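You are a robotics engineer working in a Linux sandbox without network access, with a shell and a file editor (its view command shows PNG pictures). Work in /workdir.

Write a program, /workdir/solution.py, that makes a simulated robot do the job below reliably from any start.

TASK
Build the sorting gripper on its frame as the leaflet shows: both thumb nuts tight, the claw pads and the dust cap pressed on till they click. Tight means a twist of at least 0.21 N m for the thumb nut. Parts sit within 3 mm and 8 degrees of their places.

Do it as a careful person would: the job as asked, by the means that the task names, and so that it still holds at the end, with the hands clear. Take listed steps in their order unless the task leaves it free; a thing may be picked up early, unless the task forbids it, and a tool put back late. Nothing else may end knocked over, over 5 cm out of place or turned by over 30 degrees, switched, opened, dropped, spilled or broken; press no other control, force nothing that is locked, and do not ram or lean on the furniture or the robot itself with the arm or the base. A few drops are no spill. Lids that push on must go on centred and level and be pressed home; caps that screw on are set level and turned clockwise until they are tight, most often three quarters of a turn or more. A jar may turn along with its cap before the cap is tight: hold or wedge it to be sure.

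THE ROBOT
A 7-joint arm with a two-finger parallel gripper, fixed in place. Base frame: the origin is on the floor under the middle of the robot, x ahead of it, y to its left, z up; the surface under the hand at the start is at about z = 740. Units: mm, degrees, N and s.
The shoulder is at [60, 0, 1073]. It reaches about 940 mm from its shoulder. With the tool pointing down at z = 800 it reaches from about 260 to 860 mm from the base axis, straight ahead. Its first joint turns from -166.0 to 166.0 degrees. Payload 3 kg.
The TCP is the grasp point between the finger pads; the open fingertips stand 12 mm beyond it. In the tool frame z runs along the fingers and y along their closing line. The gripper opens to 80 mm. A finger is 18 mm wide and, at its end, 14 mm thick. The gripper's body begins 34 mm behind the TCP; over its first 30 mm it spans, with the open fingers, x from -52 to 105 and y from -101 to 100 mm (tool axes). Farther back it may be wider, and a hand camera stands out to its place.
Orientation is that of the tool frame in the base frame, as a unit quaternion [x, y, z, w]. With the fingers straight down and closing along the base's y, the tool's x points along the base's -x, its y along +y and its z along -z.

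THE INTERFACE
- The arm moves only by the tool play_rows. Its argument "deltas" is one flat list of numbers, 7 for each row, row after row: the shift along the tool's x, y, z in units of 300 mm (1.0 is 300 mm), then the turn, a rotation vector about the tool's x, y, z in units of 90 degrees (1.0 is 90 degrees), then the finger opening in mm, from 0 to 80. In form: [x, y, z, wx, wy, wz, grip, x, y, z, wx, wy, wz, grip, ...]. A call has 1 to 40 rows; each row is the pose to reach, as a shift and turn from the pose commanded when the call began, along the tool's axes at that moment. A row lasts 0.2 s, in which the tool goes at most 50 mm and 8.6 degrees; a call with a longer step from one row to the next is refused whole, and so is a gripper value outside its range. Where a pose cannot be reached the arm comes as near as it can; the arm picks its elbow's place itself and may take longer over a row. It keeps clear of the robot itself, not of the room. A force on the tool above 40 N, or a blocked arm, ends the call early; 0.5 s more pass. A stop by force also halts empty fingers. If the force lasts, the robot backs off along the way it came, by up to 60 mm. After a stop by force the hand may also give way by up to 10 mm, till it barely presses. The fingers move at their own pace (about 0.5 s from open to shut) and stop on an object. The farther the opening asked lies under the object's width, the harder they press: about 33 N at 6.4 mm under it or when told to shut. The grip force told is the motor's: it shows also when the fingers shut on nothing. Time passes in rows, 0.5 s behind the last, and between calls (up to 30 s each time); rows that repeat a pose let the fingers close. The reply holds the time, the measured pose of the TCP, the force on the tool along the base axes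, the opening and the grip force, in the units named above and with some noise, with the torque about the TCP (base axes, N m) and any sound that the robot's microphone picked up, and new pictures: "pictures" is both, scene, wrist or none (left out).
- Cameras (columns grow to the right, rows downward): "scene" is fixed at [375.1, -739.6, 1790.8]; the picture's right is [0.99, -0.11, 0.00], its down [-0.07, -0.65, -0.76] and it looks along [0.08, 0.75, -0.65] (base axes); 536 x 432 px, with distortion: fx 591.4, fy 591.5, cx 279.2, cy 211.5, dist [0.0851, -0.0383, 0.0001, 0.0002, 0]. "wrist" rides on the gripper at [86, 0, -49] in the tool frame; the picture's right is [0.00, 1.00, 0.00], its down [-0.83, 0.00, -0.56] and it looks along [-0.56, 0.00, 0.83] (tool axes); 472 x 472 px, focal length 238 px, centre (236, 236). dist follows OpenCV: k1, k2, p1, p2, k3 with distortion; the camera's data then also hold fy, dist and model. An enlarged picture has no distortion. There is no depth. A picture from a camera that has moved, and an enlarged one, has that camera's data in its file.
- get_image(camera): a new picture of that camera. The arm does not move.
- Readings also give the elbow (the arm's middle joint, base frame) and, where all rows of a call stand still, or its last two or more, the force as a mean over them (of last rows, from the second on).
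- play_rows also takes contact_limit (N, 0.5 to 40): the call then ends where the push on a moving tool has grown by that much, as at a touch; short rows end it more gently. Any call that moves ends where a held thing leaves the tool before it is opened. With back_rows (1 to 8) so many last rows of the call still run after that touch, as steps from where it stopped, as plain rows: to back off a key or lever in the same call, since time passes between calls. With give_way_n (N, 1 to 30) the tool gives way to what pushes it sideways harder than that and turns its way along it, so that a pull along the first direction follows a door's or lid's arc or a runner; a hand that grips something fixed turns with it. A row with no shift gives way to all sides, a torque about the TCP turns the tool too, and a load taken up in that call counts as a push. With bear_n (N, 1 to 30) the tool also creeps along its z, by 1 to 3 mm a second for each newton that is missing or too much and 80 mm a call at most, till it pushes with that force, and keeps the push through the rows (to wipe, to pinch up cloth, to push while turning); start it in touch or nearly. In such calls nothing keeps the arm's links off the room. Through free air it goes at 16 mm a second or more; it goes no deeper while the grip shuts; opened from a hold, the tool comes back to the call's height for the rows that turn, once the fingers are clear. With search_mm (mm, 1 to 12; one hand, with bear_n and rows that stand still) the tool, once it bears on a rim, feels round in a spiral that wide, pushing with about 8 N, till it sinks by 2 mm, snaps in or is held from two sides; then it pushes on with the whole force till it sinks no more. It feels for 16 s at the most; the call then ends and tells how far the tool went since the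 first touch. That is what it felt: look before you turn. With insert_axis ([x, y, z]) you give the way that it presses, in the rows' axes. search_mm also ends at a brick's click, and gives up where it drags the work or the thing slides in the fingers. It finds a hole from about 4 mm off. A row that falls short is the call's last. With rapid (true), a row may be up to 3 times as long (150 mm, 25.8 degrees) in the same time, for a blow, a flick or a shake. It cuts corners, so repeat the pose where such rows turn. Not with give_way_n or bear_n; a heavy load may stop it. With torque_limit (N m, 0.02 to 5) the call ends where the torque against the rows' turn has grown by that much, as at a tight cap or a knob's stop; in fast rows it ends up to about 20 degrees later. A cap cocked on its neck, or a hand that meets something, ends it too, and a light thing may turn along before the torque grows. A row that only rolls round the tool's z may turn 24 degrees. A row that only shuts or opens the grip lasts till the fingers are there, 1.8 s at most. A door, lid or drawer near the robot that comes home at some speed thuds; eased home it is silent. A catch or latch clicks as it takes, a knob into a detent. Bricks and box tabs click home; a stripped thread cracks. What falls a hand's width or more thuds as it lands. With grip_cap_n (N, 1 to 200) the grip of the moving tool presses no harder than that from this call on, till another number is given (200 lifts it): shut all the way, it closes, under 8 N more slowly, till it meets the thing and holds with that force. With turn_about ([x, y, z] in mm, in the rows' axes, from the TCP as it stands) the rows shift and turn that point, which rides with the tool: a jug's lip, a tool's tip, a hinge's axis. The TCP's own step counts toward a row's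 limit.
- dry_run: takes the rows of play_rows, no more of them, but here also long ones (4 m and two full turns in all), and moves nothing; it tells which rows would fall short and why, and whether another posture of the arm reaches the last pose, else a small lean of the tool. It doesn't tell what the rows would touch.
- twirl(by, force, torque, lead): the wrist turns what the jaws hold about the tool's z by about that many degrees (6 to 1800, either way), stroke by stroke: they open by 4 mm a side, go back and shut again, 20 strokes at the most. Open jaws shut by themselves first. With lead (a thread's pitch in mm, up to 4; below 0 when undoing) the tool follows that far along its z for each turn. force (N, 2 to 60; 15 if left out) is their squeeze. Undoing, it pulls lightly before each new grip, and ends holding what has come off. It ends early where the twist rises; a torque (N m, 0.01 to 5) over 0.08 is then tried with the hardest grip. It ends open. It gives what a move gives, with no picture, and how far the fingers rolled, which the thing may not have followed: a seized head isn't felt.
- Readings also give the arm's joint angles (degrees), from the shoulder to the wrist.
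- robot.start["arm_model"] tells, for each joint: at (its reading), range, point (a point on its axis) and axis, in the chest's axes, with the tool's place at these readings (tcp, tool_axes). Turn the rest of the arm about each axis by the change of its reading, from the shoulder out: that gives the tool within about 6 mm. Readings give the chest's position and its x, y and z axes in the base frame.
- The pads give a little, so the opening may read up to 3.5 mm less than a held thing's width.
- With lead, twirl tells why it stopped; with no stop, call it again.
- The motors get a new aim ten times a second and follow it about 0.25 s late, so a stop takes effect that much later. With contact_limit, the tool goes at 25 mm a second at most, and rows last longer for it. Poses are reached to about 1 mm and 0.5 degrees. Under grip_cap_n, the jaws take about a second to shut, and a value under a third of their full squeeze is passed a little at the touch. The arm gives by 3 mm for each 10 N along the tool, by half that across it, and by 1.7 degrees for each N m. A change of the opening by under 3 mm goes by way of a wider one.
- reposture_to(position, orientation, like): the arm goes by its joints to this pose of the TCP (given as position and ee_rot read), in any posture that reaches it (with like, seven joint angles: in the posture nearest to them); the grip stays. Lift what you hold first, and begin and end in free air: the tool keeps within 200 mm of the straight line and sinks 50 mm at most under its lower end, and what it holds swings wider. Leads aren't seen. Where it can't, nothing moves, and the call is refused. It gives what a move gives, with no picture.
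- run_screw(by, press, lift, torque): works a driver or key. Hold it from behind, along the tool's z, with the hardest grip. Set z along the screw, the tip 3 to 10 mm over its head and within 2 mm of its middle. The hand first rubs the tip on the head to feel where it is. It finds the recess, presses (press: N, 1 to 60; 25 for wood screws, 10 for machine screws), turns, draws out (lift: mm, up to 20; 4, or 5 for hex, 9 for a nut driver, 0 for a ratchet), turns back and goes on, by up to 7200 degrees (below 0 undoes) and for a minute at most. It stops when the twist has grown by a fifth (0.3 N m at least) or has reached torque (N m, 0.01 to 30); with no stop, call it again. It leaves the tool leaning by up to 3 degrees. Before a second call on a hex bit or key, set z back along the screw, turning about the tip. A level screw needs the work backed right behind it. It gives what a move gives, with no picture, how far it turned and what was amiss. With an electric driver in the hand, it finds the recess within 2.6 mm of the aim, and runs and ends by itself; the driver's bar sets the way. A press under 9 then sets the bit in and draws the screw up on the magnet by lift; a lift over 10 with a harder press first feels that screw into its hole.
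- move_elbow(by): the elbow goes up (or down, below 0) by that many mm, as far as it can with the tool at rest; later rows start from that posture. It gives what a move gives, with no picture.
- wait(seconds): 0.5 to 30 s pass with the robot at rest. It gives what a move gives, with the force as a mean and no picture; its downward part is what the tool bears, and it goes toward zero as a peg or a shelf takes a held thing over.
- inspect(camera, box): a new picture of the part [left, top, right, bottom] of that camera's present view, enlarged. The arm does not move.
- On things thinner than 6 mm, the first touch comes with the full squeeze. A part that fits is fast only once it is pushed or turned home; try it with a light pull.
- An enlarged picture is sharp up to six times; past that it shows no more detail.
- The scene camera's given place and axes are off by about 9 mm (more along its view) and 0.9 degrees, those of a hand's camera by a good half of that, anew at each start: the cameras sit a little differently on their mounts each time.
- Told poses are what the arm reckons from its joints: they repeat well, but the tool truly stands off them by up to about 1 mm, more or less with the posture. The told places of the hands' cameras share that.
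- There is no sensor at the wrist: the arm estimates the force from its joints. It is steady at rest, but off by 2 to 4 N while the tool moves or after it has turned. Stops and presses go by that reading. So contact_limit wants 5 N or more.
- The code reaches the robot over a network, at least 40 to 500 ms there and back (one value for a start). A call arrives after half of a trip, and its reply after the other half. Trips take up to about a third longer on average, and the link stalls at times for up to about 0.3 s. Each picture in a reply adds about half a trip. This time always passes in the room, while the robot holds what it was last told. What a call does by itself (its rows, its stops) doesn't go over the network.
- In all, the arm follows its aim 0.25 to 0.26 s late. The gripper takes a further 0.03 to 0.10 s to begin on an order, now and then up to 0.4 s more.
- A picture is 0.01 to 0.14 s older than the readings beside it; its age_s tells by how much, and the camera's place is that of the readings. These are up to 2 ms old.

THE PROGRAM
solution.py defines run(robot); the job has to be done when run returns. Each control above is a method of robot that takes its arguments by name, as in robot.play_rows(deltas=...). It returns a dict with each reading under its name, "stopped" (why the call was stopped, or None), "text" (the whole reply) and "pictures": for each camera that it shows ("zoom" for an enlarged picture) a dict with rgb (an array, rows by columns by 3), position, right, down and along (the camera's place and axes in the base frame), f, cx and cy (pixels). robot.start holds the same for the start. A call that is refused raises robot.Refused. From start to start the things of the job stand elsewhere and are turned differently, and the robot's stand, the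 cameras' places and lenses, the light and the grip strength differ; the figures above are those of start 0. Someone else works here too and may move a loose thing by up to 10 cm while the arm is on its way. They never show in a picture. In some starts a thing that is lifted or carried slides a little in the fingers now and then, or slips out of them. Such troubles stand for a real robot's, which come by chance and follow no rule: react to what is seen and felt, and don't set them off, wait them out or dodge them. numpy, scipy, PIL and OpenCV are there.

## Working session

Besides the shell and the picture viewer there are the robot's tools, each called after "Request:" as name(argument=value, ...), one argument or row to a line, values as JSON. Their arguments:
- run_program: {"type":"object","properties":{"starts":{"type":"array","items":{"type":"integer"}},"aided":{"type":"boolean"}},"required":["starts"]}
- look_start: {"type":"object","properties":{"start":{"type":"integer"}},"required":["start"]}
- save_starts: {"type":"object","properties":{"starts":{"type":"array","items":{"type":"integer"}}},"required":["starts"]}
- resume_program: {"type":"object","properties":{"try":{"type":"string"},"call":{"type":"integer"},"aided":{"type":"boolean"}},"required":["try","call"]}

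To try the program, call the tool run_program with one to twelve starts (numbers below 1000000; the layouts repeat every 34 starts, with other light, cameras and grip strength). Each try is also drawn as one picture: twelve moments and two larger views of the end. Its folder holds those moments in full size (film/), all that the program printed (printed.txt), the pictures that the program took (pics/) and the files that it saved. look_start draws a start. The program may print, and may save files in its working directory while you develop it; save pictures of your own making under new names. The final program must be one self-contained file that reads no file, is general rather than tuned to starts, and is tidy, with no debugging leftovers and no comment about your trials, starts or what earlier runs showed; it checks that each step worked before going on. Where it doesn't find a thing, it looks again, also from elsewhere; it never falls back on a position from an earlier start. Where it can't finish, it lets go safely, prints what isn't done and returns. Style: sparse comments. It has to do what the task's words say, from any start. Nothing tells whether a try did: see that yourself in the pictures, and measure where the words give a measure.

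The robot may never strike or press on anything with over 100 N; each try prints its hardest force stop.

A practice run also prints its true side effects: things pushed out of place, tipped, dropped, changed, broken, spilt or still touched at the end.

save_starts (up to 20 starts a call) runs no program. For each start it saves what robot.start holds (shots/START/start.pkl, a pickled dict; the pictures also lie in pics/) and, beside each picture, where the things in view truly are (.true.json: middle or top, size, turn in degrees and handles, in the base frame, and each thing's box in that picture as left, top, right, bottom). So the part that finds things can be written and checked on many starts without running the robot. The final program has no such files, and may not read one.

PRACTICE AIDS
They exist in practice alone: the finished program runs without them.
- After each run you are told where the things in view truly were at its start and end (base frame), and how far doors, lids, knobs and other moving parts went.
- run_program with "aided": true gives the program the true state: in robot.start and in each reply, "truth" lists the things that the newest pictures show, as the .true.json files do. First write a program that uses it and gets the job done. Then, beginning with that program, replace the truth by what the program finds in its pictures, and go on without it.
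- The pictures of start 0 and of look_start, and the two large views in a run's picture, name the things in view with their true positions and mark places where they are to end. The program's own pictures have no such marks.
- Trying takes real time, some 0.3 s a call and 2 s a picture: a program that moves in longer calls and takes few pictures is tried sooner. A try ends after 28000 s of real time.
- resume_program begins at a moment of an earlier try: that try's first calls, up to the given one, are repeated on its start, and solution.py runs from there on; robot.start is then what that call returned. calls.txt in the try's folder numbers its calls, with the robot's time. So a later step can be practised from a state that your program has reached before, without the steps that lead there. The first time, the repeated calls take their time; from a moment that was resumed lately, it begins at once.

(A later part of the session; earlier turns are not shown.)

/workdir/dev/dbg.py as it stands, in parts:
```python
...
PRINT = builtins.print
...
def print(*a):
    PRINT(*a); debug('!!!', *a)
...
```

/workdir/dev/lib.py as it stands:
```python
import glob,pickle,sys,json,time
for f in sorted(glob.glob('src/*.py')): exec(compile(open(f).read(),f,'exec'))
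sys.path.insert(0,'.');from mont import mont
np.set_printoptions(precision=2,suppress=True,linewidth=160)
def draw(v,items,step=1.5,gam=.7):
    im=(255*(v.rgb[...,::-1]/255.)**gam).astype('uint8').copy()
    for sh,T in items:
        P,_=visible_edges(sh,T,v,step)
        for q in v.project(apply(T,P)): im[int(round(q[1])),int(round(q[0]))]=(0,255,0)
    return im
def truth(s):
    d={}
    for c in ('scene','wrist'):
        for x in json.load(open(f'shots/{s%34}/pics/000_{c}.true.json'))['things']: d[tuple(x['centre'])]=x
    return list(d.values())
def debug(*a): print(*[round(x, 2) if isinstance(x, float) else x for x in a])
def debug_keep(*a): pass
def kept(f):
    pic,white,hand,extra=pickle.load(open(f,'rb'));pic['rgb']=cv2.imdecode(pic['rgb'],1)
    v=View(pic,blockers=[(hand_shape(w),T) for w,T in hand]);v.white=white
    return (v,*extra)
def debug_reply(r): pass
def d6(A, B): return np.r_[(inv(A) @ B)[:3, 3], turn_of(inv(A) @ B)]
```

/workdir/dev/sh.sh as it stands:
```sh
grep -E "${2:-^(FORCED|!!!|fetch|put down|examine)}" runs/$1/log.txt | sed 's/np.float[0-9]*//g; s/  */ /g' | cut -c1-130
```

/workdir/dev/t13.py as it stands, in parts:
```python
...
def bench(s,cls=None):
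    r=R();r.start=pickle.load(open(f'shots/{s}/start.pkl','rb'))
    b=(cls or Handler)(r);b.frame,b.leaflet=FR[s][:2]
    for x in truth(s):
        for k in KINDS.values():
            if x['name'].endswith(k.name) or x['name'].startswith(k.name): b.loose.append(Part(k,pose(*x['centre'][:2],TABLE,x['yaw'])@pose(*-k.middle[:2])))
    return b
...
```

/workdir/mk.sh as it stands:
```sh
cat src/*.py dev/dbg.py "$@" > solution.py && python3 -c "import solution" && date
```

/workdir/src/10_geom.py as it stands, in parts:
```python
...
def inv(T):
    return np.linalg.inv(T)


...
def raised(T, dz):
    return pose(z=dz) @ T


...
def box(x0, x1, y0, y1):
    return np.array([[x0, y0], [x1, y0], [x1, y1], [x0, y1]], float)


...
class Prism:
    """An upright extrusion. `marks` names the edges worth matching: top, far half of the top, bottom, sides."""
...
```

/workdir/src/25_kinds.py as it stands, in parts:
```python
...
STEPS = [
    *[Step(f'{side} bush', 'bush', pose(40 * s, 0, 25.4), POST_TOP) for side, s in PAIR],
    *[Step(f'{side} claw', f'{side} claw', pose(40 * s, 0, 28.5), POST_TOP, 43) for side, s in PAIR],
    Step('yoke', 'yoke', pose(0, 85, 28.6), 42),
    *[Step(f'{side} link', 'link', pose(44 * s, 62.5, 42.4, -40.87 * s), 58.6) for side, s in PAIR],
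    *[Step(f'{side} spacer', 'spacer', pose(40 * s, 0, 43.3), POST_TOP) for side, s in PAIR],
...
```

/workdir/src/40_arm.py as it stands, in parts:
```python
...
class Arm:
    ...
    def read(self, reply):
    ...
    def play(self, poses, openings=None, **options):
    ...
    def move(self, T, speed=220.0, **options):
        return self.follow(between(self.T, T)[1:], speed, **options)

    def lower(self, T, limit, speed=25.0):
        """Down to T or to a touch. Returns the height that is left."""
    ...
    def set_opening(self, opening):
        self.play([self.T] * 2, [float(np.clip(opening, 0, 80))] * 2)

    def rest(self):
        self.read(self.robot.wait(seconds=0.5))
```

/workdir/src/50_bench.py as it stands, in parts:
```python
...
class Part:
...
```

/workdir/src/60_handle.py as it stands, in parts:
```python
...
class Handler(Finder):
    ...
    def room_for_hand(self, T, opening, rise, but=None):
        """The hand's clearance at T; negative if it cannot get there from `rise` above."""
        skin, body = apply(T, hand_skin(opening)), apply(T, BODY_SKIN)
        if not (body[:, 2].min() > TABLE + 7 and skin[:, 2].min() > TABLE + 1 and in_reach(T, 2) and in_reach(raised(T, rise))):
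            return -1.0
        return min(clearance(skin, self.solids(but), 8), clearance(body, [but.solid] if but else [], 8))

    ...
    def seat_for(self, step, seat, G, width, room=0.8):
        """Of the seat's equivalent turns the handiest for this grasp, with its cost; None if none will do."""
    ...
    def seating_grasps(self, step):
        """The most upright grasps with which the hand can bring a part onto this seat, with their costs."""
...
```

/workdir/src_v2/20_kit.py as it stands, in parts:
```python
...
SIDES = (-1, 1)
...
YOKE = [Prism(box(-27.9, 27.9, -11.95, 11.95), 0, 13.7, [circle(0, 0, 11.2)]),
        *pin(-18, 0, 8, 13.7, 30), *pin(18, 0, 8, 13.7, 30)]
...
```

Request:
run_program(
  starts=[74,94,97,80,81,82,83,84,85,86,88,100],
)

```text
start 74: the program ran to its end; ended at 800 s after 435 calls; force stops 0; side effects: none; picture: runs/024_start74/film.png
truly, at the start (base frame, mm): flanged bush middle [840.0, 356.0, 749.0], turned 120.0 degrees; left claw middle [560.0, 369.0, 755.0], turned 97.0 degrees; drive link middle [460.0, -219.0, 745.0], turned 41.0 degrees; post spacer middle [469.0, 560.0, 749.0], turned -2.0 degrees; flanged bush middle [546.0, -169.0, 749.0], turned -18.0 degrees; right claw middle [511.0, -44.0, 755.0], turned -108.0 degrees; drive link middle [708.0, -101.0, 745.0], turned -3.0 degrees; post spacer middle [529.0, 514.0, 749.0], turned -167.0 degrees; drive yoke middle [771.0, 25.0, 755.0], turned 151.0 degrees; cover plate middle [646.0, 582.0, 754.0], turned 101.0 degrees; claw pad middle [640.0, -361.0, 749.0], turned 125.0 degrees; thumb nut middle [730.0, -36.0, 748.0], turned -3.0 degrees; claw pad middle [464.0, -320.0, 749.0], turned -173.0 degrees; thumb nut middle [705.0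, -192.0, 748.0], turned -28.0 degrees; dust cap middle [541.0, -285.0, 748.0], turned -108.0 degrees
truly, at the end (base frame, mm): left claw middle [545.0, 202.0, 784.0], turned -90.0 degrees; drive link middle [668.0, 106.0, 788.0], turned 49.0 degrees; right claw middle [545.0, 98.0, 784.0], turned -90.0 degrees; drive link middle [667.0, 194.0, 788.0], turned -50.0 degrees; cover plate middle [658.0, 150.0, 815.0], turned -90.0 degrees; claw pad middle [478.0, 109.0, 780.0], turned 90.0 degrees; thumb nut middle [605.0, 190.0, 815.0], turned 94.0 degrees; claw pad middle [477.0, 191.0, 780.0], turned -91.0 degrees; thumb nut middle [605.0, 110.0, 815.0], turned 64.0 degrees; dust cap middle [767.0, 150.0, 815.0], turned -98.0 degrees
The gripper is built.

start 94: the program ran to its end; ended at 1124 s after 538 calls; force stops 0; side effects: none; picture: runs/024_start94/film.png
truly, at the start (base frame, mm): flanged bush middle [681.0, 471.0, 749.0], turned 105.0 degrees; left claw middle [557.0, 367.0, 755.0], turned -99.0 degrees; drive link middle [342.0, -74.0, 745.0], turned 134.0 degrees; post spacer middle [511.0, 503.0, 749.0], turned -37.0 degrees; flanged bush middle [541.0, 85.0, 749.0], turned 43.0 degrees; right claw middle [490.0, 23.0, 755.0], turned -90.0 degrees; drive link middle [651.0, -131.0, 745.0], turned 55.0 degrees; post spacer middle [513.0, 456.0, 749.0], turned 129.0 degrees; drive yoke middle [669.0, 36.0, 755.0], turned 163.0 degrees; cover plate middle [550.0, 629.0, 754.0], turned -12.0 degrees; claw pad middle [533.0, -275.0, 749.0], turned 137.0 degrees; thumb nut middle [649.0, -35.0, 748.0], turned 156.0 degrees; claw pad middle [472.0, -259.0, 749.0], turned -37.0 degrees; thumb nut middle [814.0, -43.0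, 748.0], turned 66.0 degrees; dust cap middle [679.0, -254.0, 748.0], turned -108.0 degrees
truly, at the end (base frame, mm): left claw middle [444.0, 251.0, 784.0], turned -90.0 degrees; drive link middle [568.0, 156.0, 788.0], turned -131.0 degrees; right claw middle [444.0, 148.0, 784.0], turned -90.0 degrees; drive link middle [568.0, 244.0, 788.0], turned -49.0 degrees; cover plate middle [558.0, 201.0, 815.0], turned -89.0 degrees; claw pad middle [377.0, 160.0, 780.0], turned 90.0 degrees; thumb nut middle [505.0, 240.0, 815.0], turned -116.0 degrees; claw pad middle [377.0, 239.0, 780.0], turned -92.0 degrees; thumb nut middle [505.0, 160.0, 815.0], turned 155.0 degrees; dust cap middle [667.0, 200.0, 815.0], turned -109.0 degrees; leaflet middle [836.0, 211.0, 873.0], turned -87.0 degrees
right link: the hand cannot get at it
right link: the fingers did not get round it
The gripper is built.

start 97: the program ran to its end; ended at 1002 s after 459 calls; force stops 0; side effects: none; picture: runs/024_start97/film.png
truly, at the start (base frame, mm): flanged bush middle [724.0, 277.0, 749.0], turned 35.0 degrees; left claw middle [535.0, 305.0, 755.0], turned -91.0 degrees; drive link middle [592.0, -229.0, 745.0], turned -104.0 degrees; post spacer middle [720.0, 331.0, 749.0], turned -97.0 degrees; flanged bush middle [766.0, -93.0, 749.0], turned 84.0 degrees; right claw middle [588.0, -69.0, 755.0], turned -92.0 degrees; drive link middle [722.0, -165.0, 745.0], turned -149.0 degrees; post spacer middle [491.0, 517.0, 749.0], turned 92.0 degrees; drive yoke middle [811.0, -164.0, 755.0], turned -68.0 degrees; cover plate middle [779.0, 511.0, 754.0], turned -57.0 degrees; claw pad middle [438.0, -41.0, 749.0], turned -10.0 degrees; thumb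 nut middle [442.0, -95.0, 748.0], turned -8.0 degrees; claw pad middle [596.0, -346.0, 749.0], turned -42.0 degrees; thumb nut middle [514.0, -246.0, 748.0], turned -95.0 degrees; dust cap middle [566.0, -140.0, 748.0], turned -137.0 degrees
truly, at the end (base frame, mm): left claw middle [545.0, 152.0, 784.0], turned -90.0 degrees; drive link middle [667.0, 55.0, 788.0], turned -131.0 degrees; right claw middle [544.0, 48.0, 784.0], turned -90.0 degrees; drive link middle [668.0, 144.0, 788.0], turned 130.0 degrees; cover plate middle [658.0, 100.0, 815.0], turned -90.0 degrees; claw pad middle [478.0, 141.0, 780.0], turned -90.0 degrees; thumb nut middle [605.0, 60.0, 815.0], turned 116.0 degrees; claw pad middle [477.0, 59.0, 780.0], turned -90.0 degrees; thumb nut middle [605.0, 140.0, 815.0], turned 26.0 degrees; dust cap middle [767.0, 100.0, 815.0], turned -138.0 degrees
The gripper is built.

start 80: the program ran to its end; ended at 778 s after 430 calls; force stops 0; side effects: none; picture: runs/024_start80/film.png
truly, at the start (base frame, mm): flanged bush middle [245.0, 794.0, 749.0], turned -112.0 degrees; left claw middle [81.0, 617.0, 755.0], turned -44.0 degrees; drive link middle [624.0, 134.0, 745.0], turned 128.0 degrees; post spacer middle [160.0, 603.0, 749.0], turned -16.0 degrees; flanged bush middle [476.0, 594.0, 749.0], turned -158.0 degrees; right claw middle [362.0, 401.0, 755.0], turned -50.0 degrees; drive link middle [540.0, 239.0, 745.0], turned -43.0 degrees; post spacer middle [219.0, 661.0, 749.0], turned 97.0 degrees; drive yoke middle [448.0, 109.0, 755.0], turned 41.0 degrees; cover plate middle [57.0, 802.0, 754.0], turned -38.0 degrees; claw pad middle [235.0, 314.0, 749.0], turned 17.0 degrees; thumb nut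 middle [553.0, 554.0, 748.0], turned 24.0 degrees; claw pad middle [438.0, 236.0, 749.0], turned 104.0 degrees; thumb nut middle [641.0, 444.0, 748.0], turned -85.0 degrees; dust cap middle [408.0, 326.0, 748.0], turned -7.0 degrees
truly, at the end (base frame, mm): left claw middle [172.0, 528.0, 784.0], turned -45.0 degrees; drive link middle [326.0, 547.0, 788.0], turned -86.0 degrees; right claw middle [245.0, 455.0, 784.0], turned -45.0 degrees; drive link middle [264.0, 610.0, 788.0], turned -5.0 degrees; drive yoke middle [311.0, 594.0, 784.0], turned 135.0 degrees; cover plate middle [288.0, 571.0, 815.0], turned -45.0 degrees; claw pad middle [132.0, 472.0, 780.0], turned -46.0 degrees; thumb nut middle [223.0, 562.0, 815.0], turned 104.0 degrees; claw pad middle [189.0, 415.0, 780.0], turned 136.0 degrees; thumb nut middle [279.0, 506.0, 815.0], turned 14.0 degrees; dust cap middle [366.0, 648.0, 815.0], turned -22.0 degrees
The gripper is built.

start 81: the program ran to its end; ended at 861 s after 436 calls; force stops 1, the hardest at 40 N; side effects: none; picture: runs/024_start81/film.png
truly, at the start (base frame, mm): flanged bush middle [515.0, 394.0, 749.0], turned -27.0 degrees; left claw middle [155.0, 480.0, 755.0], turned -40.0 degrees; drive link middle [589.0, 280.0, 745.0], turned 127.0 degrees; post spacer middle [77.0, 574.0, 749.0], turned -22.0 degrees; flanged bush middle [707.0, 228.0, 749.0], turned -76.0 degrees; right claw middle [430.0, 264.0, 755.0], turned -43.0 degrees; drive link middle [718.0, 126.0, 745.0], turned -158.0 degrees; post spacer middle [-35.0, 652.0, 749.0], turned -59.0 degrees; drive yoke middle [394.0, 107.0, 755.0], turned 105.0 degrees; cover plate middle [175.0, 740.0, 754.0], turned 179.0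 degrees; claw pad middle [646.0, -12.0, 749.0], turned 103.0 degrees; thumb nut middle [616.0, 69.0, 748.0], turned 160.0 degrees; claw pad middle [491.0, 6.0, 749.0], turned -9.0 degrees; thumb nut middle [489.0, 116.0, 748.0], turned 69.0 degrees; dust cap middle [495.0, 196.0, 748.0], turned -43.0 degrees
truly, at the end (base frame, mm): left claw middle [242.0, 387.0, 784.0], turned -45.0 degrees; drive link middle [335.0, 468.0, 788.0], turned -4.0 degrees; right claw middle [316.0, 313.0, 784.0], turned -45.0 degrees; drive link middle [397.0, 406.0, 788.0], turned -86.0 degrees; cover plate middle [359.0, 430.0, 815.0], turned -45.0 degrees; claw pad middle [260.0, 273.0, 780.0], turned 134.0 degrees; thumb nut middle [350.0, 364.0, 815.0], turned -111.0 degrees; claw pad middle [203.0, 331.0, 780.0], turned -45.0 degrees; thumb nut middle [293.0, 421.0, 815.0], turned -168.0 degrees; dust cap middle [436.0, 507.0, 815.0], turned -39.0 degrees
right claw: it is not where it was
The gripper is built.

start 82: the program ran to its end; ended at 876 s after 445 calls; force stops 0; side effects: none; picture: runs/024_start82/film.png
truly, at the start (base frame, mm): flanged bush middle [184.0, 671.0, 749.0], turned 122.0 degrees; left claw middle [278.0, 623.0, 755.0], turned -40.0 degrees; drive link middle [817.0, 272.0, 745.0], turned 6.0 degrees; post spacer middle [207.0, 473.0, 749.0], turned -44.0 degrees; flanged bush middle [704.0, 446.0, 749.0], turned -105.0 degrees; right claw middle [552.0, 346.0, 755.0], turned -32.0 degrees; drive link middle [718.0, 371.0, 745.0], turned -138.0 degrees; post spacer middle [359.0, 582.0, 749.0], turned -46.0 degrees; drive yoke middle [576.0, -10.0, 755.0], turned -18.0 degrees; cover plate middle [11.0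, 713.0, 754.0], turned 60.0 degrees; claw pad middle [571.0, 121.0, 749.0], turned 132.0 degrees; thumb nut middle [705.0, -6.0, 748.0], turned 132.0 degrees; claw pad middle [629.0, 108.0, 749.0], turned -37.0 degrees; thumb nut middle [428.0, 247.0, 748.0], turned -150.0 degrees; dust cap middle [344.0, 211.0, 748.0], turned 78.0 degrees
truly, at the end (base frame, mm): left claw middle [278.0, 422.0, 784.0], turned -45.0 degrees; drive link middle [433.0, 441.0, 788.0], turned 94.0 degrees; right claw middle [351.0, 349.0, 784.0], turned -45.0 degrees; drive link middle [371.0, 503.0, 788.0], turned 175.0 degrees; cover plate middle [395.0, 465.0, 815.0], turned -45.0 degrees; claw pad middle [238.0, 367.0, 780.0], turned 135.0 degrees; thumb nut middle [385.0, 400.0, 815.0], turned -139.0 degrees; claw pad middle [296.0, 309.0, 780.0], turned -45.0 degrees; thumb nut middle [329.0, 456.0, 815.0], turned -44.0 degrees; dust cap middle [472.0, 542.0, 815.0], turned 54.0 degrees
left pad: it slipped out of the fingers
The gripper is built.

start 83: the program ran to its end; ended at 1042 s after 430 calls; force stops 4, the hardest at 41 N; side effects: none; picture: runs/024_start83/film.png
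truly, at the start (base frame, mm): flanged bush middle [721.0, 206.0, 749.0], turned 178.0 degrees; left claw middle [566.0, 241.0, 755.0], turned -105.0 degrees; drive link middle [607.0, -353.0, 745.0], turned -24.0 degrees; post spacer middle [747.0, 258.0, 749.0], turned 95.0 degrees; flanged bush middle [796.0, -155.0, 749.0], turned -95.0 degrees; right claw middle [570.0, -160.0, 755.0], turned 101.0 degrees; drive link middle [689.0, -268.0, 745.0], turned 150.0 degrees; post spacer middle [437.0, 365.0, 749.0], turned -18.0 degrees; drive yoke middle [549.0, -259.0, 755.0], turned 82.0 degrees; cover plate middle [659.0, 445.0, 754.0], turned -137.0 degrees; claw pad middle [558.0, -494.0, 749.0], turned 91.0 degrees; thumb nut middle [527.0, -68.0, 748.0], turned 96.0 degrees; claw pad middle [493.0, -359.0, 749.0], turned -107.0 degrees; thumb nut middle [496.0, -286.0, 748.0], turned -13.0 degrees; dust cap middle [826.0, -246.0, 748.0], turned -100.0 degrees
truly, at the end (base frame, mm): flanged bush middle [605.0, 89.0, 775.0], turned 139.0 degrees; left claw middle [544.0, 101.0, 784.0], turned -90.0 degrees; drive link middle [607.0, -353.0, 745.0], turned -24.0 degrees; post spacer middle [747.0, 258.0, 749.0], turned 95.0 degrees; flanged bush middle [605.0, 10.0, 775.0], turned -84.0 degrees; right claw middle [545.0, -3.0, 784.0], turned -90.0 degrees; drive link middle [683.0, -255.0, 745.0], turned 150.0 degrees; post spacer middle [437.0, 365.0, 749.0], turned -18.0 degrees; drive yoke middle [690.0, -260.0, 765.0], turned 59.0 degrees; cover plate middle [659.0, 445.0, 754.0], turned -137.0 degrees; claw pad middle [558.0, -494.0, 749.0], turned 91.0 degrees; thumb nut middle [527.0, -68.0, 748.0], turned 96.0 degrees; claw pad middle [493.0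, -359.0, 749.0], turned -107.0 degrees; thumb nut middle [496.0, -286.0, 748.0], turned -13.0 degrees; dust cap middle [826.0, -246.0, 748.0], turned -100.0 degrees
left claw: it slipped out of the fingers
left claw: it slipped out of the fingers
left link: stopped on the way (stopped in row 3: the force on the tool passed its limit at 41 N (the readings are from after the stop); the commanded pose is now the measured one)
left link: the fingers did not get round it
left link: the fingers did not get round it
left link: the fingers did not get round it
left link: the fingers did not get round it
left link: the fingers did not get round it
left link: the fingers did not get round it
left link: the fingers did not get round it
Stopped: gave up on the left link
Not done: left link, right link, left spacer, right spacer, cover, left nut, right nut, cap, left pad, right pad

start 84: the program ran to its end; ended at 936 s after 499 calls; force stops 0; side effects: none; picture: runs/024_start84/film.png
truly, at the start (base frame, mm): flanged bush middle [245.0, 544.0, 749.0], turned -171.0 degrees; left claw middle [221.0, 612.0, 755.0], turned -45.0 degrees; drive link middle [671.0, 245.0, 745.0], turned -57.0 degrees; post spacer middle [13.0, 718.0, 749.0], turned 153.0 degrees; flanged bush middle [451.0, 436.0, 749.0], turned -168.0 degrees; right claw middle [471.0, 357.0, 755.0], turned -44.0 degrees; drive link middle [626.0, 497.0, 745.0], turned 166.0 degrees; post spacer middle [75.0, 524.0, 749.0], turned 29.0 degrees; drive yoke middle [524.0, 204.0, 755.0], turned -141.0 degrees; cover plate middle [235.0, 791.0, 754.0], turned 45.0 degrees; claw pad middle [762.0, 381.0, 749.0], turned 22.0 degrees; thumb nut middle [455.0, 166.0, 748.0], turned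 103.0 degrees; claw pad middle [660.0, 350.0, 749.0], turned 62.0 degrees; thumb nut middle [728.0, 287.0, 748.0], turned 111.0 degrees; dust cap middle [512.0, 307.0, 748.0], turned 42.0 degrees
truly, at the end (base frame, mm): left claw middle [278.0, 493.0, 784.0], turned -45.0 degrees; drive link middle [432.0, 511.0, 788.0], turned -85.0 degrees; right claw middle [351.0, 419.0, 784.0], turned -45.0 degrees; cover plate middle [395.0, 536.0, 815.0], turned -45.0 degrees; claw pad middle [295.0, 380.0, 780.0], turned -46.0 degrees; thumb nut middle [329.0, 527.0, 815.0], turned -159.0 degrees; claw pad middle [239.0, 437.0, 780.0], turned 134.0 degrees; thumb nut middle [385.0, 470.0, 815.0], turned -167.0 degrees; dust cap middle [472.0, 613.0, 815.0], turned 37.0 degrees
right link: it slipped out of the fingers
right link: the fingers missed it
The gripper is built.

start 85: the program ran to its end; ended at 916 s after 437 calls; force stops 0; side effects: none; picture: runs/024_start85/film.png
truly, at the start (base frame, mm): flanged bush middle [251.0, 660.0, 749.0], turned 180.0 degrees; left claw middle [100.0, 553.0, 755.0], turned -38.0 degrees; drive link middle [435.0, 119.0, 745.0], turned 77.0 degrees; post spacer middle [14.0, 650.0, 749.0], turned -146.0 degrees; flanged bush middle [455.0, 454.0, 749.0], turned -46.0 degrees; right claw middle [393.0, 321.0, 755.0], turned 28.0 degrees; drive link middle [701.0, 464.0, 745.0], turned -94.0 degrees; post spacer middle [252.0, 767.0, 749.0], turned -178.0 degrees; drive yoke middle [340.0, 193.0, 755.0], turned -147.0 degrees; cover plate middle [69.0, 840.0, 754.0], turned -22.0 degrees; claw pad middle [671.0, 120.0, 749.0], turned -145.0 degrees; thumb nut middle [744.0, 273.0, 748.0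], turned 103.0 degrees; claw pad middle [542.0, 405.0, 749.0], turned -84.0 degrees; thumb nut middle [541.0, 120.0, 748.0], turned 89.0 degrees; dust cap middle [605.0, 288.0, 748.0], turned -62.0 degrees
truly, at the end (base frame, mm): left claw middle [207.0, 493.0, 784.0], turned -45.0 degrees; drive link middle [362.0, 511.0, 788.0], turned 95.0 degrees; right claw middle [280.0, 418.0, 784.0], turned -45.0 degrees; drive link middle [299.0, 574.0, 788.0], turned 175.0 degrees; cover plate middle [323.0, 536.0, 815.0], turned -45.0 degrees; claw pad middle [225.0, 379.0, 780.0], turned -46.0 degrees; thumb nut middle [315.0, 470.0, 815.0], turned -137.0 degrees; claw pad middle [167.0, 437.0, 780.0], turned -46.0 degrees; thumb nut middle [258.0, 527.0, 815.0], turned -168.0 degrees; dust cap middle [401.0, 613.0, 815.0], turned -68.0 degrees; leaflet middle [537.0, 732.0, 873.0], turned -35.0 degrees
right pad: it is not where it was
The gripper is built.

start 86: the program ran to its end; ended at 867 s after 449 calls; force stops 0; side effects: none; picture: runs/024_start86/film.png
truly, at the start (base frame, mm): flanged bush middle [408.0, 600.0, 749.0], turned 70.0 degrees; left claw middle [259.0, 571.0, 755.0], turned -53.0 degrees; drive link middle [759.0, 324.0, 745.0], turned 12.0 degrees; post spacer middle [117.0, 590.0, 749.0], turned 134.0 degrees; flanged bush middle [652.0, 394.0, 749.0], turned 132.0 degrees; right claw middle [498.0, 205.0, 755.0], turned 135.0 degrees; drive link middle [692.0, 263.0, 745.0], turned 142.0 degrees; post spacer middle [-37.0, 586.0, 749.0], turned -132.0 degrees; drive yoke middle [712.0, 444.0, 755.0], turned 38.0 degrees; cover plate middle [204.0, 737.0, 754.0], turned 141.0 degrees; claw pad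 middle [617.0, 90.0, 749.0], turned -81.0 degrees; thumb nut middle [608.0, 348.0, 748.0], turned -139.0 degrees; claw pad middle [775.0, 223.0, 749.0], turned -36.0 degrees; thumb nut middle [655.0, 149.0, 748.0], turned 27.0 degrees; dust cap middle [392.0, 199.0, 748.0], turned 27.0 degrees
truly, at the end (base frame, mm): left claw middle [313.0, 386.0, 784.0], turned -45.0 degrees; drive link middle [468.0, 406.0, 788.0], turned 94.0 degrees; right claw middle [386.0, 314.0, 784.0], turned -45.0 degrees; drive link middle [406.0, 468.0, 788.0], turned 176.0 degrees; cover plate middle [430.0, 430.0, 815.0], turned -44.0 degrees; claw pad middle [273.0, 331.0, 780.0], turned -46.0 degrees; thumb nut middle [364.0, 421.0, 815.0], turned -79.0 degrees; claw pad middle [331.0, 274.0, 780.0], turned -46.0 degrees; thumb nut middle [421.0, 364.0, 815.0], turned 101.0 degrees; dust cap middle [507.0, 507.0, 815.0], turned -7.0 degrees
left bush: it is not where it was
The gripper is built.

start 88: the program ran to its end; ended at 1299 s after 644 calls; force stops 0; side effects: none; picture: runs/024_start88/film.png
truly, at the start (base frame, mm): flanged bush middle [282.0, 774.0, 749.0], turned -178.0 degrees; left claw middle [295.0, 595.0, 755.0], turned -37.0 degrees; drive link middle [694.0, 275.0, 745.0], turned 76.0 degrees; post spacer middle [182.0, 472.0, 749.0], turned 43.0 degrees; flanged bush middle [609.0, 488.0, 749.0], turned -178.0 degrees; right claw middle [506.0, 327.0, 755.0], turned -45.0 degrees; drive link middle [690.0, 395.0, 745.0], turned -153.0 degrees; post spacer middle [36.0, 764.0, 749.0], turned -16.0 degrees; drive yoke middle [569.0, 278.0, 755.0], turned 57.0 degrees; cover plate middle [86.0, 622.0, 754.0], turned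 53.0 degrees; claw pad middle [523.0, 76.0, 749.0], turned -20.0 degrees; thumb nut middle [593.0, 167.0, 748.0], turned -40.0 degrees; claw pad middle [413.0, 326.0, 749.0], turned -40.0 degrees; thumb nut middle [541.0, 215.0, 748.0], turned -130.0 degrees; dust cap middle [763.0, 239.0, 748.0], turned 36.0 degrees
truly, at the end (base frame, mm): left claw middle [314.0, 457.0, 784.0], turned -45.0 degrees; drive link middle [469.0, 476.0, 788.0], turned 95.0 degrees; right claw middle [387.0, 384.0, 784.0], turned -45.0 degrees; drive link middle [406.0, 539.0, 788.0], turned 176.0 degrees; cover plate middle [431.0, 500.0, 815.0], turned -46.0 degrees; claw pad middle [331.0, 344.0, 780.0], turned -46.0 degrees; thumb nut middle [421.0, 435.0, 815.0], turned 42.0 degrees; claw pad middle [274.0, 402.0, 780.0], turned -46.0 degrees; thumb nut middle [364.0, 491.0, 815.0], turned -16.0 degrees; dust cap middle [507.0, 578.0, 815.0], turned 42.0 degrees
right bush: it slipped out of the fingers
right spacer: it slipped out of the fingers
right spacer: it slipped out of the fingers
right spacer: it slipped out of the fingers
cover: it slipped out of the fingers
The gripper is built.

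start 100: the program ran to its end; ended at 1164 s after 585 calls; force stops 0; side effects: none; picture: runs/024_start100/film.png
truly, at the start (base frame, mm): flanged bush middle [533.0, 349.0, 749.0], turned -176.0 degrees; left claw middle [386.0, 373.0, 755.0], turned -93.0 degrees; drive link middle [231.0, -73.0, 745.0], turned -114.0 degrees; post spacer middle [236.0, 551.0, 749.0], turned -73.0 degrees; flanged bush middle [488.0, 59.0, 749.0], turned -35.0 degrees; right claw middle [423.0, -22.0, 755.0], turned -90.0 degrees; drive link middle [622.0, -104.0, 745.0], turned -27.0 degrees; post spacer middle [230.0, 604.0, 749.0], turned 146.0 degrees; drive yoke middle [311.0, -147.0, 755.0], turned 149.0 degrees; cover plate middle [576.0, 532.0, 754.0], turned 165.0 degrees; claw pad middle [538.0, -152.0, 749.0], turned 161.0 degrees; thumb nut middle [283.0, -278.0, 748.0], turned 33.0 degrees; claw pad middle [583.0, -223.0, 749.0], turned 22.0 degrees; thumb nut middle [419.0, -187.0, 748.0], turned -131.0 degrees; dust cap middle [248.0, 10.0, 748.0], turned -169.0 degrees; leaflet middle [742.0, 175.0, 873.0], turned -92.0 degrees
truly, at the end (base frame, mm): left claw middle [345.0, 252.0, 784.0], turned -90.0 degrees; right claw middle [345.0, 148.0, 784.0], turned -90.0 degrees; drive link middle [467.0, 244.0, 788.0], turned -50.0 degrees; cover plate middle [458.0, 200.0, 815.0], turned -90.0 degrees; claw pad middle [277.0, 240.0, 780.0], turned 89.0 degrees; thumb nut middle [405.0, 160.0, 815.0], turned -149.0 degrees; claw pad middle [277.0, 159.0, 780.0], turned 90.0 degrees; thumb nut middle [405.0, 240.0, 815.0], turned -29.0 degrees; dust cap middle [567.0, 200.0, 815.0], turned 175.0 degrees; leaflet middle [742.0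, 175.0, 873.0], turned -92.0 degrees
yoke: it is not where it was
left link: it slipped out of the fingers
right nut: it slipped out of the fingers
The gripper is built.
```

```bash
cd /workdir; grep -A26 "===== yoke" runs/024_start83/log.txt | sed 's/np.float[0-9]*//g; s/  */ /g' | cut -c1-220; ls runs/024_start83 | grep -A9 -m1 k039
```

```text
===== yoke 438.9 [-10.2, 18.0, 9.2, 134.2, -6.6, 28.4, -24.7]
table 0.79 1.0 [ 0.33 -0.04 0. 0. 0. -0.01]
grip 55.2 33.8 [ 0.67 0.65 0.7 -0.01 -0.11 0.1 ]
hand 0.83 [-0.03 0.04 -0.13 0.09 0.37 0.16] 55.2
frame 0.74 [ 0.25 -0.08 0.33]
in [-0.02 -0.12 -0.2 0.09 0.14 -0.1 ]
 ~ 461.2 ['stopped in row 4: the force on the tool passed its limit at 41 N (the readings are from after the stop)'] [4.0, 0.7, -4.5]
placed 0.84 [-0.12 -0.01 0.08 -0.44 0.18 -0. ]
===== left link 462.2 [3.0, 38.7, 1.6, 108.0, -2.1, 33.4, 6.0]
 ~ 464.0 ['stopped in row 3: the force on the tool passed its limit at 41 N (the readings are from after the stop)'] [5.0, 3.1, -3.5]
!!! left link: stopped on the way (stopped in row 3: the force on the tool passed its limit at 41 N (the readings are from after the stop); the commanded pose is now the measured one)
===== left link 465.0 [3.1, 38.6, 1.5, 108.0, -2.2, 33.4, 6.0]
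table 0.73 0.94 [ 0.36 -0.1 0. 0. 0. -0.37]
 ~ 472.5 ['stopped in row 6: touch'] [-1.2, 1.5, -0.4]
 ~ 473.6 ['stopped in row 2: touch'] [0.6, -0.5, 0.6]
short [ -0.76 0.2 -13.5 -0.14 -0.08 0.32] [-17.6, 48.5, -6.1, 92.7, 7.5, 39.0, 3.2] [606.33 -7.36 221.5 ] [0.6, -0.5, 0.6]
!!! left link: the fingers did not get round it
===== left link 475.0 [-17.1, 42.7, -6.8, 94.8, 6.9, 42.8, 3.6]
survey [('link', 0.5), ('pad', 0.5), ('nut', 0.5)] 9
locate [((5.55), 0.61, 3)]
examine [((5.46), 0.58, 0)] [318.22 84.1 4.69]
table 0.61 0.58 [0.1 0.01 0. 0. 0. 0.04]
 ~ 559.0 ['stopped in row 3: the force on the tool passed its limit at 40 N (the readings are from after the stop)'] [-7.9, 4.8, 4.2]
short [ -0.9 -0.6 -37.9 0.11 -0.03 0.25] [-42.8, 48.4, 22.7, 93.2, -24.7, 43.5, -158.3] [606.61 172.82 221.5 ] [-7.9, 4.8, 4.2]
!!! left link: the fingers did not get round it
===== left link 560.4 [-44.2, 43.2, 24.7, 94.3, -22.7, 47.5, -159.4]
survey [('link', 0.5), ('pad', 0.5), ('nut', 0.5)] 9
k039_hunt.pkl
k040_hunt.pkl
k041_examine.pkl
k042_examine.pkl
k043_examine.pkl
k044_table.pkl
k045_survey.pkl
k046_hunt.pkl
k047_hunt.pkl
k048_hunt.pkl
```

View /workdir/runs/024_start83/film.png

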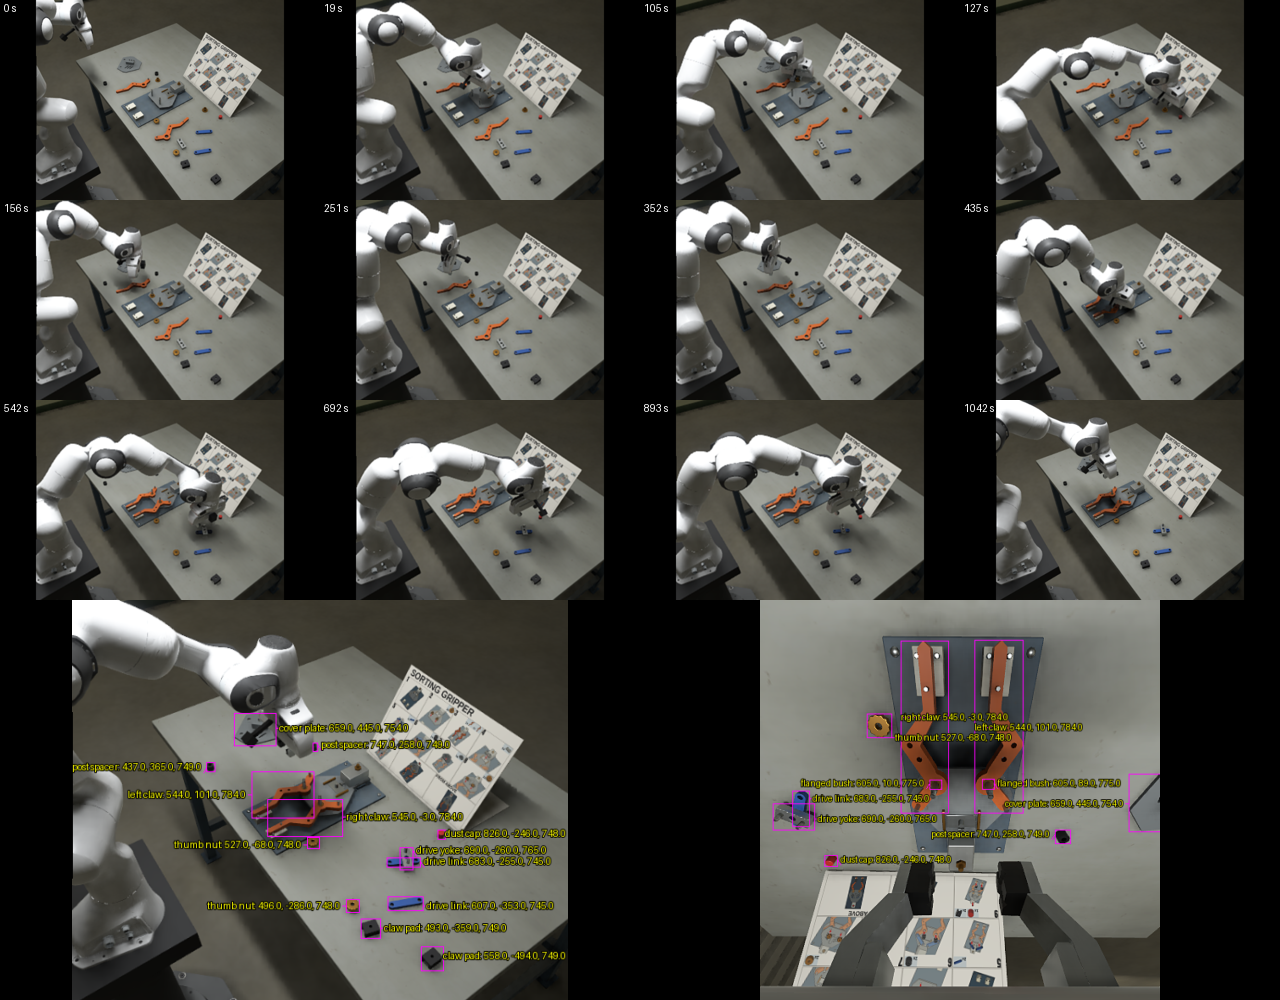

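```bash
cd /workdir && awk '$2>455 && $2<466' runs/024_start83/calls.txt; python3 - <<'EOF'
exec(open('dev/lib.py').read())
F=kept(sorted(glob.glob('runs/024_start83/k*_survey.pkl'))[0])[1]
ims=[]
for f in sorted(glob.glob('runs/024_start83/k03*')):
    if 'placed' in f or 'hand' in f:
        k=kept(f)
        if k[1]=='yoke':
            v=k[0];print(f,inv(F)@v.blockers[0][1],2*(abs(v.blockers[0][0][1].outline[:,1]).min()+.3));ims.append(draw(v,[(YOKE,k[2])]))
cv2.imwrite('pics/a.png',np.hstack(ims))
EOF
grep -h -B4 "passed its limit" runs/024_start81/log.txt | cut -c1-220
```

```text
210 455.8 s play_rows
211 456.8 s play_rows
212 458.7 s play_rows
213 459.9 s play_rows
214 461.2 s play_rows
215 462.2 s wait
216 462.3 s inspect
217 464.0 s play_rows
218 465.0 s wait
runs/024_start83/k034_hand.pkl [[-0.   -1.   -0.   -1.09]
 [-1.    0.   -0.01 83.25]
 [ 0.01  0.   -1.   72.5 ]
 [ 0.    0.    0.    1.  ]] 55.2
runs/024_start83/k035_placed.pkl [[-0.   -1.    0.    0.11]
 [-1.    0.   -0.   83.15]
 [ 0.   -0.   -1.   46.  ]
 [ 0.    0.    0.    1.  ]] 68.0
grip 16.9 41.8 [ 0.78  0.36  0.1   0.01 -0.26 -0.16]
hand 0.93 [-0.04  0.23 -0.18  0.08 -0.    0.  ] 16.9
frame 0.83 [-0.08 -0.13  0.22]
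in [-0.15 -0.26 -0.56  0.13 -0.11  0.38]
   ~ 124.8 ['stopped in row 1: the force on the tool passed its limit at 40 N (the readings are from after the stop)'] [-0.4, 0.7, 1.2]
```

View /workdir/pics/a.png

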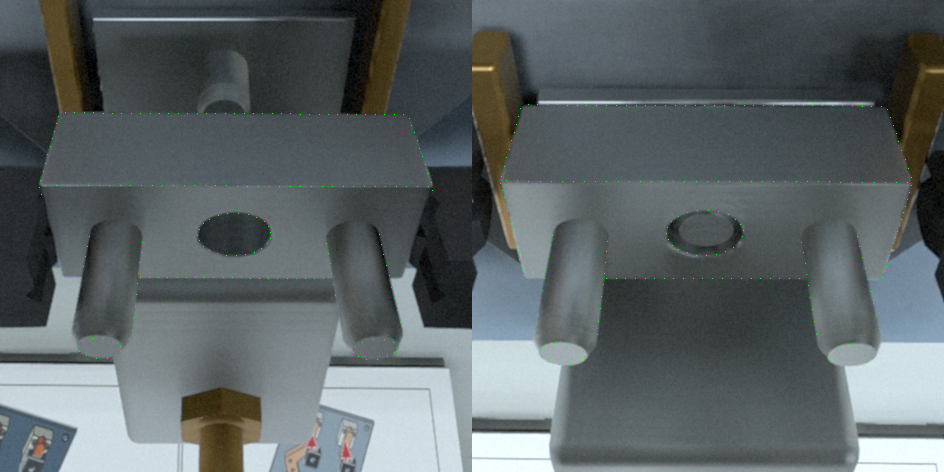

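```bash
cd /workdir && cat > dev/m10.py <<'EOF'
def run(robot):
    a=Arm(robot)
    def show(t): r=a.reply;PRINT(t,r['clock'],r['position'],r['contact_force'],r['grip_width'],r['grip_force'],r['stopped'],r.get('heard'))
    show('start');a.opening=0.0
    a.set_opening(64);show('open')
    robot.get_image(camera='wrist')
    for i in range(5):
        a.play([raised(a.T,3)]);show('up')
    robot.get_image(camera='wrist')
    a.move(raised(a.T,40),100);show('up')
EOF
sh mk.sh dev/m10.py
```

```text
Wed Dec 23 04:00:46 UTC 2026
```

Request:
resume_program(
  try="024_start83",
  call=212,
  aided=true,
)

```text
start 83: the program ran to its end; ended at 466 s after 9 calls; force stops 1, the hardest at 40 N; side effects: none; picture: runs/025_start83/film.png
truly, at the start (base frame, mm): flanged bush middle [721.0, 206.0, 749.0], turned 178.0 degrees; left claw middle [566.0, 241.0, 755.0], turned -105.0 degrees; drive link middle [607.0, -353.0, 745.0], turned -24.0 degrees; post spacer middle [747.0, 258.0, 749.0], turned 95.0 degrees; flanged bush middle [796.0, -155.0, 749.0], turned -95.0 degrees; right claw middle [570.0, -160.0, 755.0], turned 101.0 degrees; drive link middle [689.0, -268.0, 745.0], turned 150.0 degrees; post spacer middle [437.0, 365.0, 749.0], turned -18.0 degrees; drive yoke middle [549.0, -259.0, 755.0], turned 82.0 degrees; cover plate middle [659.0, 445.0, 754.0], turned -137.0 degrees; claw pad middle [558.0, -494.0, 749.0], turned 91.0 degrees; thumb nut middle [527.0, -68.0, 748.0], turned 96.0 degrees; claw pad middle [493.0, -359.0, 749.0], turned -107.0 degrees; thumb nut middle [496.0, -286.0, 748.0], turned -13.0 degrees; dust cap middle [826.0, -246.0, 748.0], turned -100.0 degrees
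truly, at the end (base frame, mm): flanged bush middle [605.0, 89.0, 775.0], turned 139.0 degrees; left claw middle [544.0, 101.0, 784.0], turned -90.0 degrees; drive link middle [607.0, -353.0, 745.0], turned -24.0 degrees; flanged bush middle [605.0, 10.0, 775.0], turned -84.0 degrees; right claw middle [545.0, -3.0, 784.0], turned -90.0 degrees; drive link middle [689.0, -268.0, 745.0], turned 150.0 degrees; post spacer middle [437.0, 365.0, 749.0], turned -18.0 degrees; drive yoke middle [690.0, 50.0, 784.0], turned 90.0 degrees; cover plate middle [659.0, 445.0, 754.0], turned -137.0 degrees; claw pad middle [558.0, -494.0, 749.0], turned 91.0 degrees; thumb nut middle [527.0, -68.0, 748.0], turned 96.0 degrees; claw pad middle [493.0, -359.0, 749.0], turned -107.0 degrees; thumb nut middle [496.0, -286.0, 748.0], turned -13.0 degrees; dust cap middle [826.0, -246.0, 748.0], turned -100.0 degrees; leaflet middle [968.0, -67.0, 873.0], turned -91.0 degrees
start 458.7 [689.2, 49.9, 787.4] [0.7, 1.0, 2.9] 55.2 33.9 None None
open 460.4 [688.8, 49.9, 784.6] [1.5, 1.6, 0.3] 68.0 21.0 None None
up 461.3 [688.8, 50.0, 784.7] [2.8, 0.5, -6.6] 68.0 20.5 None None
up 462.0 [688.8, 50.0, 784.7] [6.3, 1.9, -13.2] 67.9 21.3 None None
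up 462.8 [688.8, 50.0, 784.8] [9.5, 1.7, -18.9] 67.9 20.9 None None
up 463.6 [688.8, 50.0, 784.8] [12.6, 2.1, -25.9] 67.9 20.7 None None
up 464.6 [688.3, 50.0, 785.3] [2.8, -0.5, -0.2] 68.0 20.2 stopped in row 1: the force on the tool passed its limit at 40 N (the readings are from after the stop); the commanded pose is now the measured one None
up 466.1 [688.9, 50.3, 814.5] [0.5, 0.6, -1.0] 61.9 0.0 stopped in row 5: the held thing left the tool; the commanded pose is now the measured one None
```

```bash
cd /workdir && cat > dev/m10.py <<'EOF'
def run(robot):
    a=Arm(robot)
    def show(t): r=a.reply;PRINT(t,r['clock'],r['position'],r['contact_force'],r['grip_width'],r['grip_force'],r['stopped'] or '')
    show('start');a.opening=0.0;T=a.T.copy()
    a.rest();show('wait')
    a.play([a.T]*2);show('still')
    a.set_opening(64);show('open64')
    a.set_opening(74);show('open74')
    for w in (60,64,64):
        a.move(raised(T,4),20);a.move(T,12);show('at')
        a.set_opening(0);show('shut')
        a.move(raised(T,6),20);a.lower(raised(T,-1),6,12);show('in')
        a.set_opening(w);show(f'open{w}')
        a.set_opening(74)
EOF
sh mk.sh dev/m10.py
```

```text
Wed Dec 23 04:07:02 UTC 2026
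```

Request:
resume_program(
  try="024_start83",
  call=212,
  aided=true,
)

```text
start 83: the program ran to its end; ended at 488 s after 25 calls; force stops 0; side effects: none; picture: runs/026_start83/film.png
truly, at the start (base frame, mm): flanged bush middle [721.0, 206.0, 749.0], turned 178.0 degrees; left claw middle [566.0, 241.0, 755.0], turned -105.0 degrees; drive link middle [607.0, -353.0, 745.0], turned -24.0 degrees; post spacer middle [747.0, 258.0, 749.0], turned 95.0 degrees; flanged bush middle [796.0, -155.0, 749.0], turned -95.0 degrees; right claw middle [570.0, -160.0, 755.0], turned 101.0 degrees; drive link middle [689.0, -268.0, 745.0], turned 150.0 degrees; post spacer middle [437.0, 365.0, 749.0], turned -18.0 degrees; drive yoke middle [549.0, -259.0, 755.0], turned 82.0 degrees; cover plate middle [659.0, 445.0, 754.0], turned -137.0 degrees; claw pad middle [558.0, -494.0, 749.0], turned 91.0 degrees; thumb nut middle [527.0, -68.0, 748.0], turned 96.0 degrees; claw pad middle [493.0, -359.0, 749.0], turned -107.0 degrees; thumb nut middle [496.0, -286.0, 748.0], turned -13.0 degrees; dust cap middle [826.0, -246.0, 748.0], turned -100.0 degrees
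truly, at the end (base frame, mm): flanged bush middle [605.0, 89.0, 775.0], turned 139.0 degrees; left claw middle [544.0, 101.0, 784.0], turned -90.0 degrees; drive link middle [607.0, -353.0, 745.0], turned -24.0 degrees; flanged bush middle [605.0, 10.0, 775.0], turned -84.0 degrees; right claw middle [545.0, -3.0, 784.0], turned -90.0 degrees; drive link middle [689.0, -268.0, 745.0], turned 150.0 degrees; post spacer middle [437.0, 365.0, 749.0], turned -18.0 degrees; drive yoke middle [690.0, 50.0, 784.0], turned 90.0 degrees; cover plate middle [659.0, 445.0, 754.0], turned -137.0 degrees; claw pad middle [558.0, -494.0, 749.0], turned 91.0 degrees; thumb nut middle [527.0, -68.0, 748.0], turned 96.0 degrees; claw pad middle [493.0, -359.0, 749.0], turned -107.0 degrees; thumb nut middle [496.0, -286.0, 748.0], turned -13.0 degrees; dust cap middle [826.0, -246.0, 748.0], turned -100.0 degrees; leaflet middle [968.0, -67.0, 873.0], turned -91.0 degrees
start 458.7 [689.2, 49.9, 787.4] [0.7, 1.0, 2.9] 55.2 33.9 
wait 459.8 [689.1, 49.7, 787.4] [1.2, 1.3, 3.1] 55.2 33.9 
still 460.7 [689.1, 49.7, 787.4] [1.1, 1.1, 3.2] 55.2 33.7 
open64 461.7 [688.5, 49.7, 784.6] [0.7, 1.8, 0.2] 68.0 20.8 
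open74 462.9 [688.5, 49.9, 785.9] [1.3, 0.6, -0.9] 73.8 0.2 
at 464.8 [689.3, 49.6, 787.3] [-0.3, 0.8, 1.0] 73.8 0.0 
shut 465.9 [689.2, 49.8, 787.1] [-0.5, 0.8, 0.7] 55.2 34.6 
in 468.7 [689.6, 49.7, 787.2] [1.2, 0.7, 2.2] 55.2 33.9 stopped in row 4: the force on the tool changed by as much as was asked; the commanded pose now lies on the row's line, as far along as the tool got
open60 469.8 [689.6, 49.7, 787.2] [1.0, 0.4, 2.4] 60.3 0.1 
at 472.9 [689.0, 50.4, 787.2] [1.9, 1.2, 1.6] 74.4 0.1 
shut 474.5 [688.9, 50.4, 788.2] [2.5, 1.0, 1.0] 55.2 33.8 
in 477.0 [689.2, 50.1, 788.1] [0.0, -1.1, 3.0] 55.2 34.0 
open64 478.1 [689.1, 50.1, 787.1] [-0.7, -1.0, 0.3] 64.4 0.1 
at 481.2 [689.2, 50.0, 787.6] [-1.0, -1.3, 1.0] 74.4 0.0 
shut 482.8 [689.2, 50.0, 787.5] [-0.8, -1.1, 0.9] 55.2 33.9 
in 485.4 [689.2, 50.1, 787.7] [-0.1, 0.2, 2.9] 55.2 34.0 stopped in row 3: the force on the tool changed by as much as was asked; the commanded pose now lies on the row's line, as far along as the tool got
open64 486.5 [689.2, 50.1, 787.7] [0.0, 0.1, 2.9] 64.4 0.1
```

```bash
cd /workdir && python3 - <<'EOF'
__name__='x';exec(open('dev/t13.py').read())
F=kept(sorted(glob.glob('runs/024_start83/k*_survey.pkl'))[0])[1]
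v=kept('runs/024_start83/k035_placed.pkl')[0]
cv2.imwrite('pics/a.png',np.hstack([draw(v,[([Prism(box(29.2*s,33.7*s,60.5,103.7),25.4,h) for s in SIDES],F)],.3) for h in (33.2,35.4)]))
for s in (15,32):
  b=bench(s);b.loose=[]
  out=[]
  for st in STEPS:
    gs=b.seating_grasps(st);r=set()
    for c,g in gs[:8:2]:
        S,_=b.seat_for(st,b.frame@st.seat,g.G,g.width)
        r.add((round(b.room_for_hand(S@g.G,g.width+8,0),1),round(b.room_for_hand(S@g.G,g.width+16,0),1)))
    out.append((st.name,r));b.fitted[st.name]=Part(st.kind,b.frame@st.seat)
  print(out)
EOF
```

```text
[('left bush', {(0.8, 0.8)}), ('right bush', {(0.8, 0.8)}), ('left claw', {(7.8, 8)}), ('right claw', {(7.8, 8)}), ('yoke', {(2.4, 3.3)}), ('left link', {(8, 8)}), ('right link', {(8, 8)}), ('left spacer', {(4.8, 4.8)}), ('right spacer', {(4.8, 4.8)}), ('cover', {(8, 8)}), ('left nut', {(3.1, 3.1)}), ('right nut', {(3.1, 3.1)}), ('cap', {(6.2, 8)}), ('left pad', {(7.3, 8)}), ('right pad', {(7.3, 8)})]
[('left bush', {(0.8, 0.8)}), ('right bush', {(0.8, 0.8)}), ('left claw', {(7.8, 8)}), ('right claw', {(7.8, 8)}), ('yoke', {(2.4, 3.3)}), ('left link', {(8, 8)}), ('right link', {(8, 8)}), ('left spacer', {(4.8, 4.8)}), ('right spacer', {(4.8, 4.8)}), ('cover', {(8, 8)}), ('left nut', {(3.1, 3.1)}), ('right nut', {(2.9, 0.0)}), ('cap', {(6.2, 8)}), ('left pad', {(7.3, 8)}), ('right pad', {(7.3, 8), (1.2, 1.2)})]
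```

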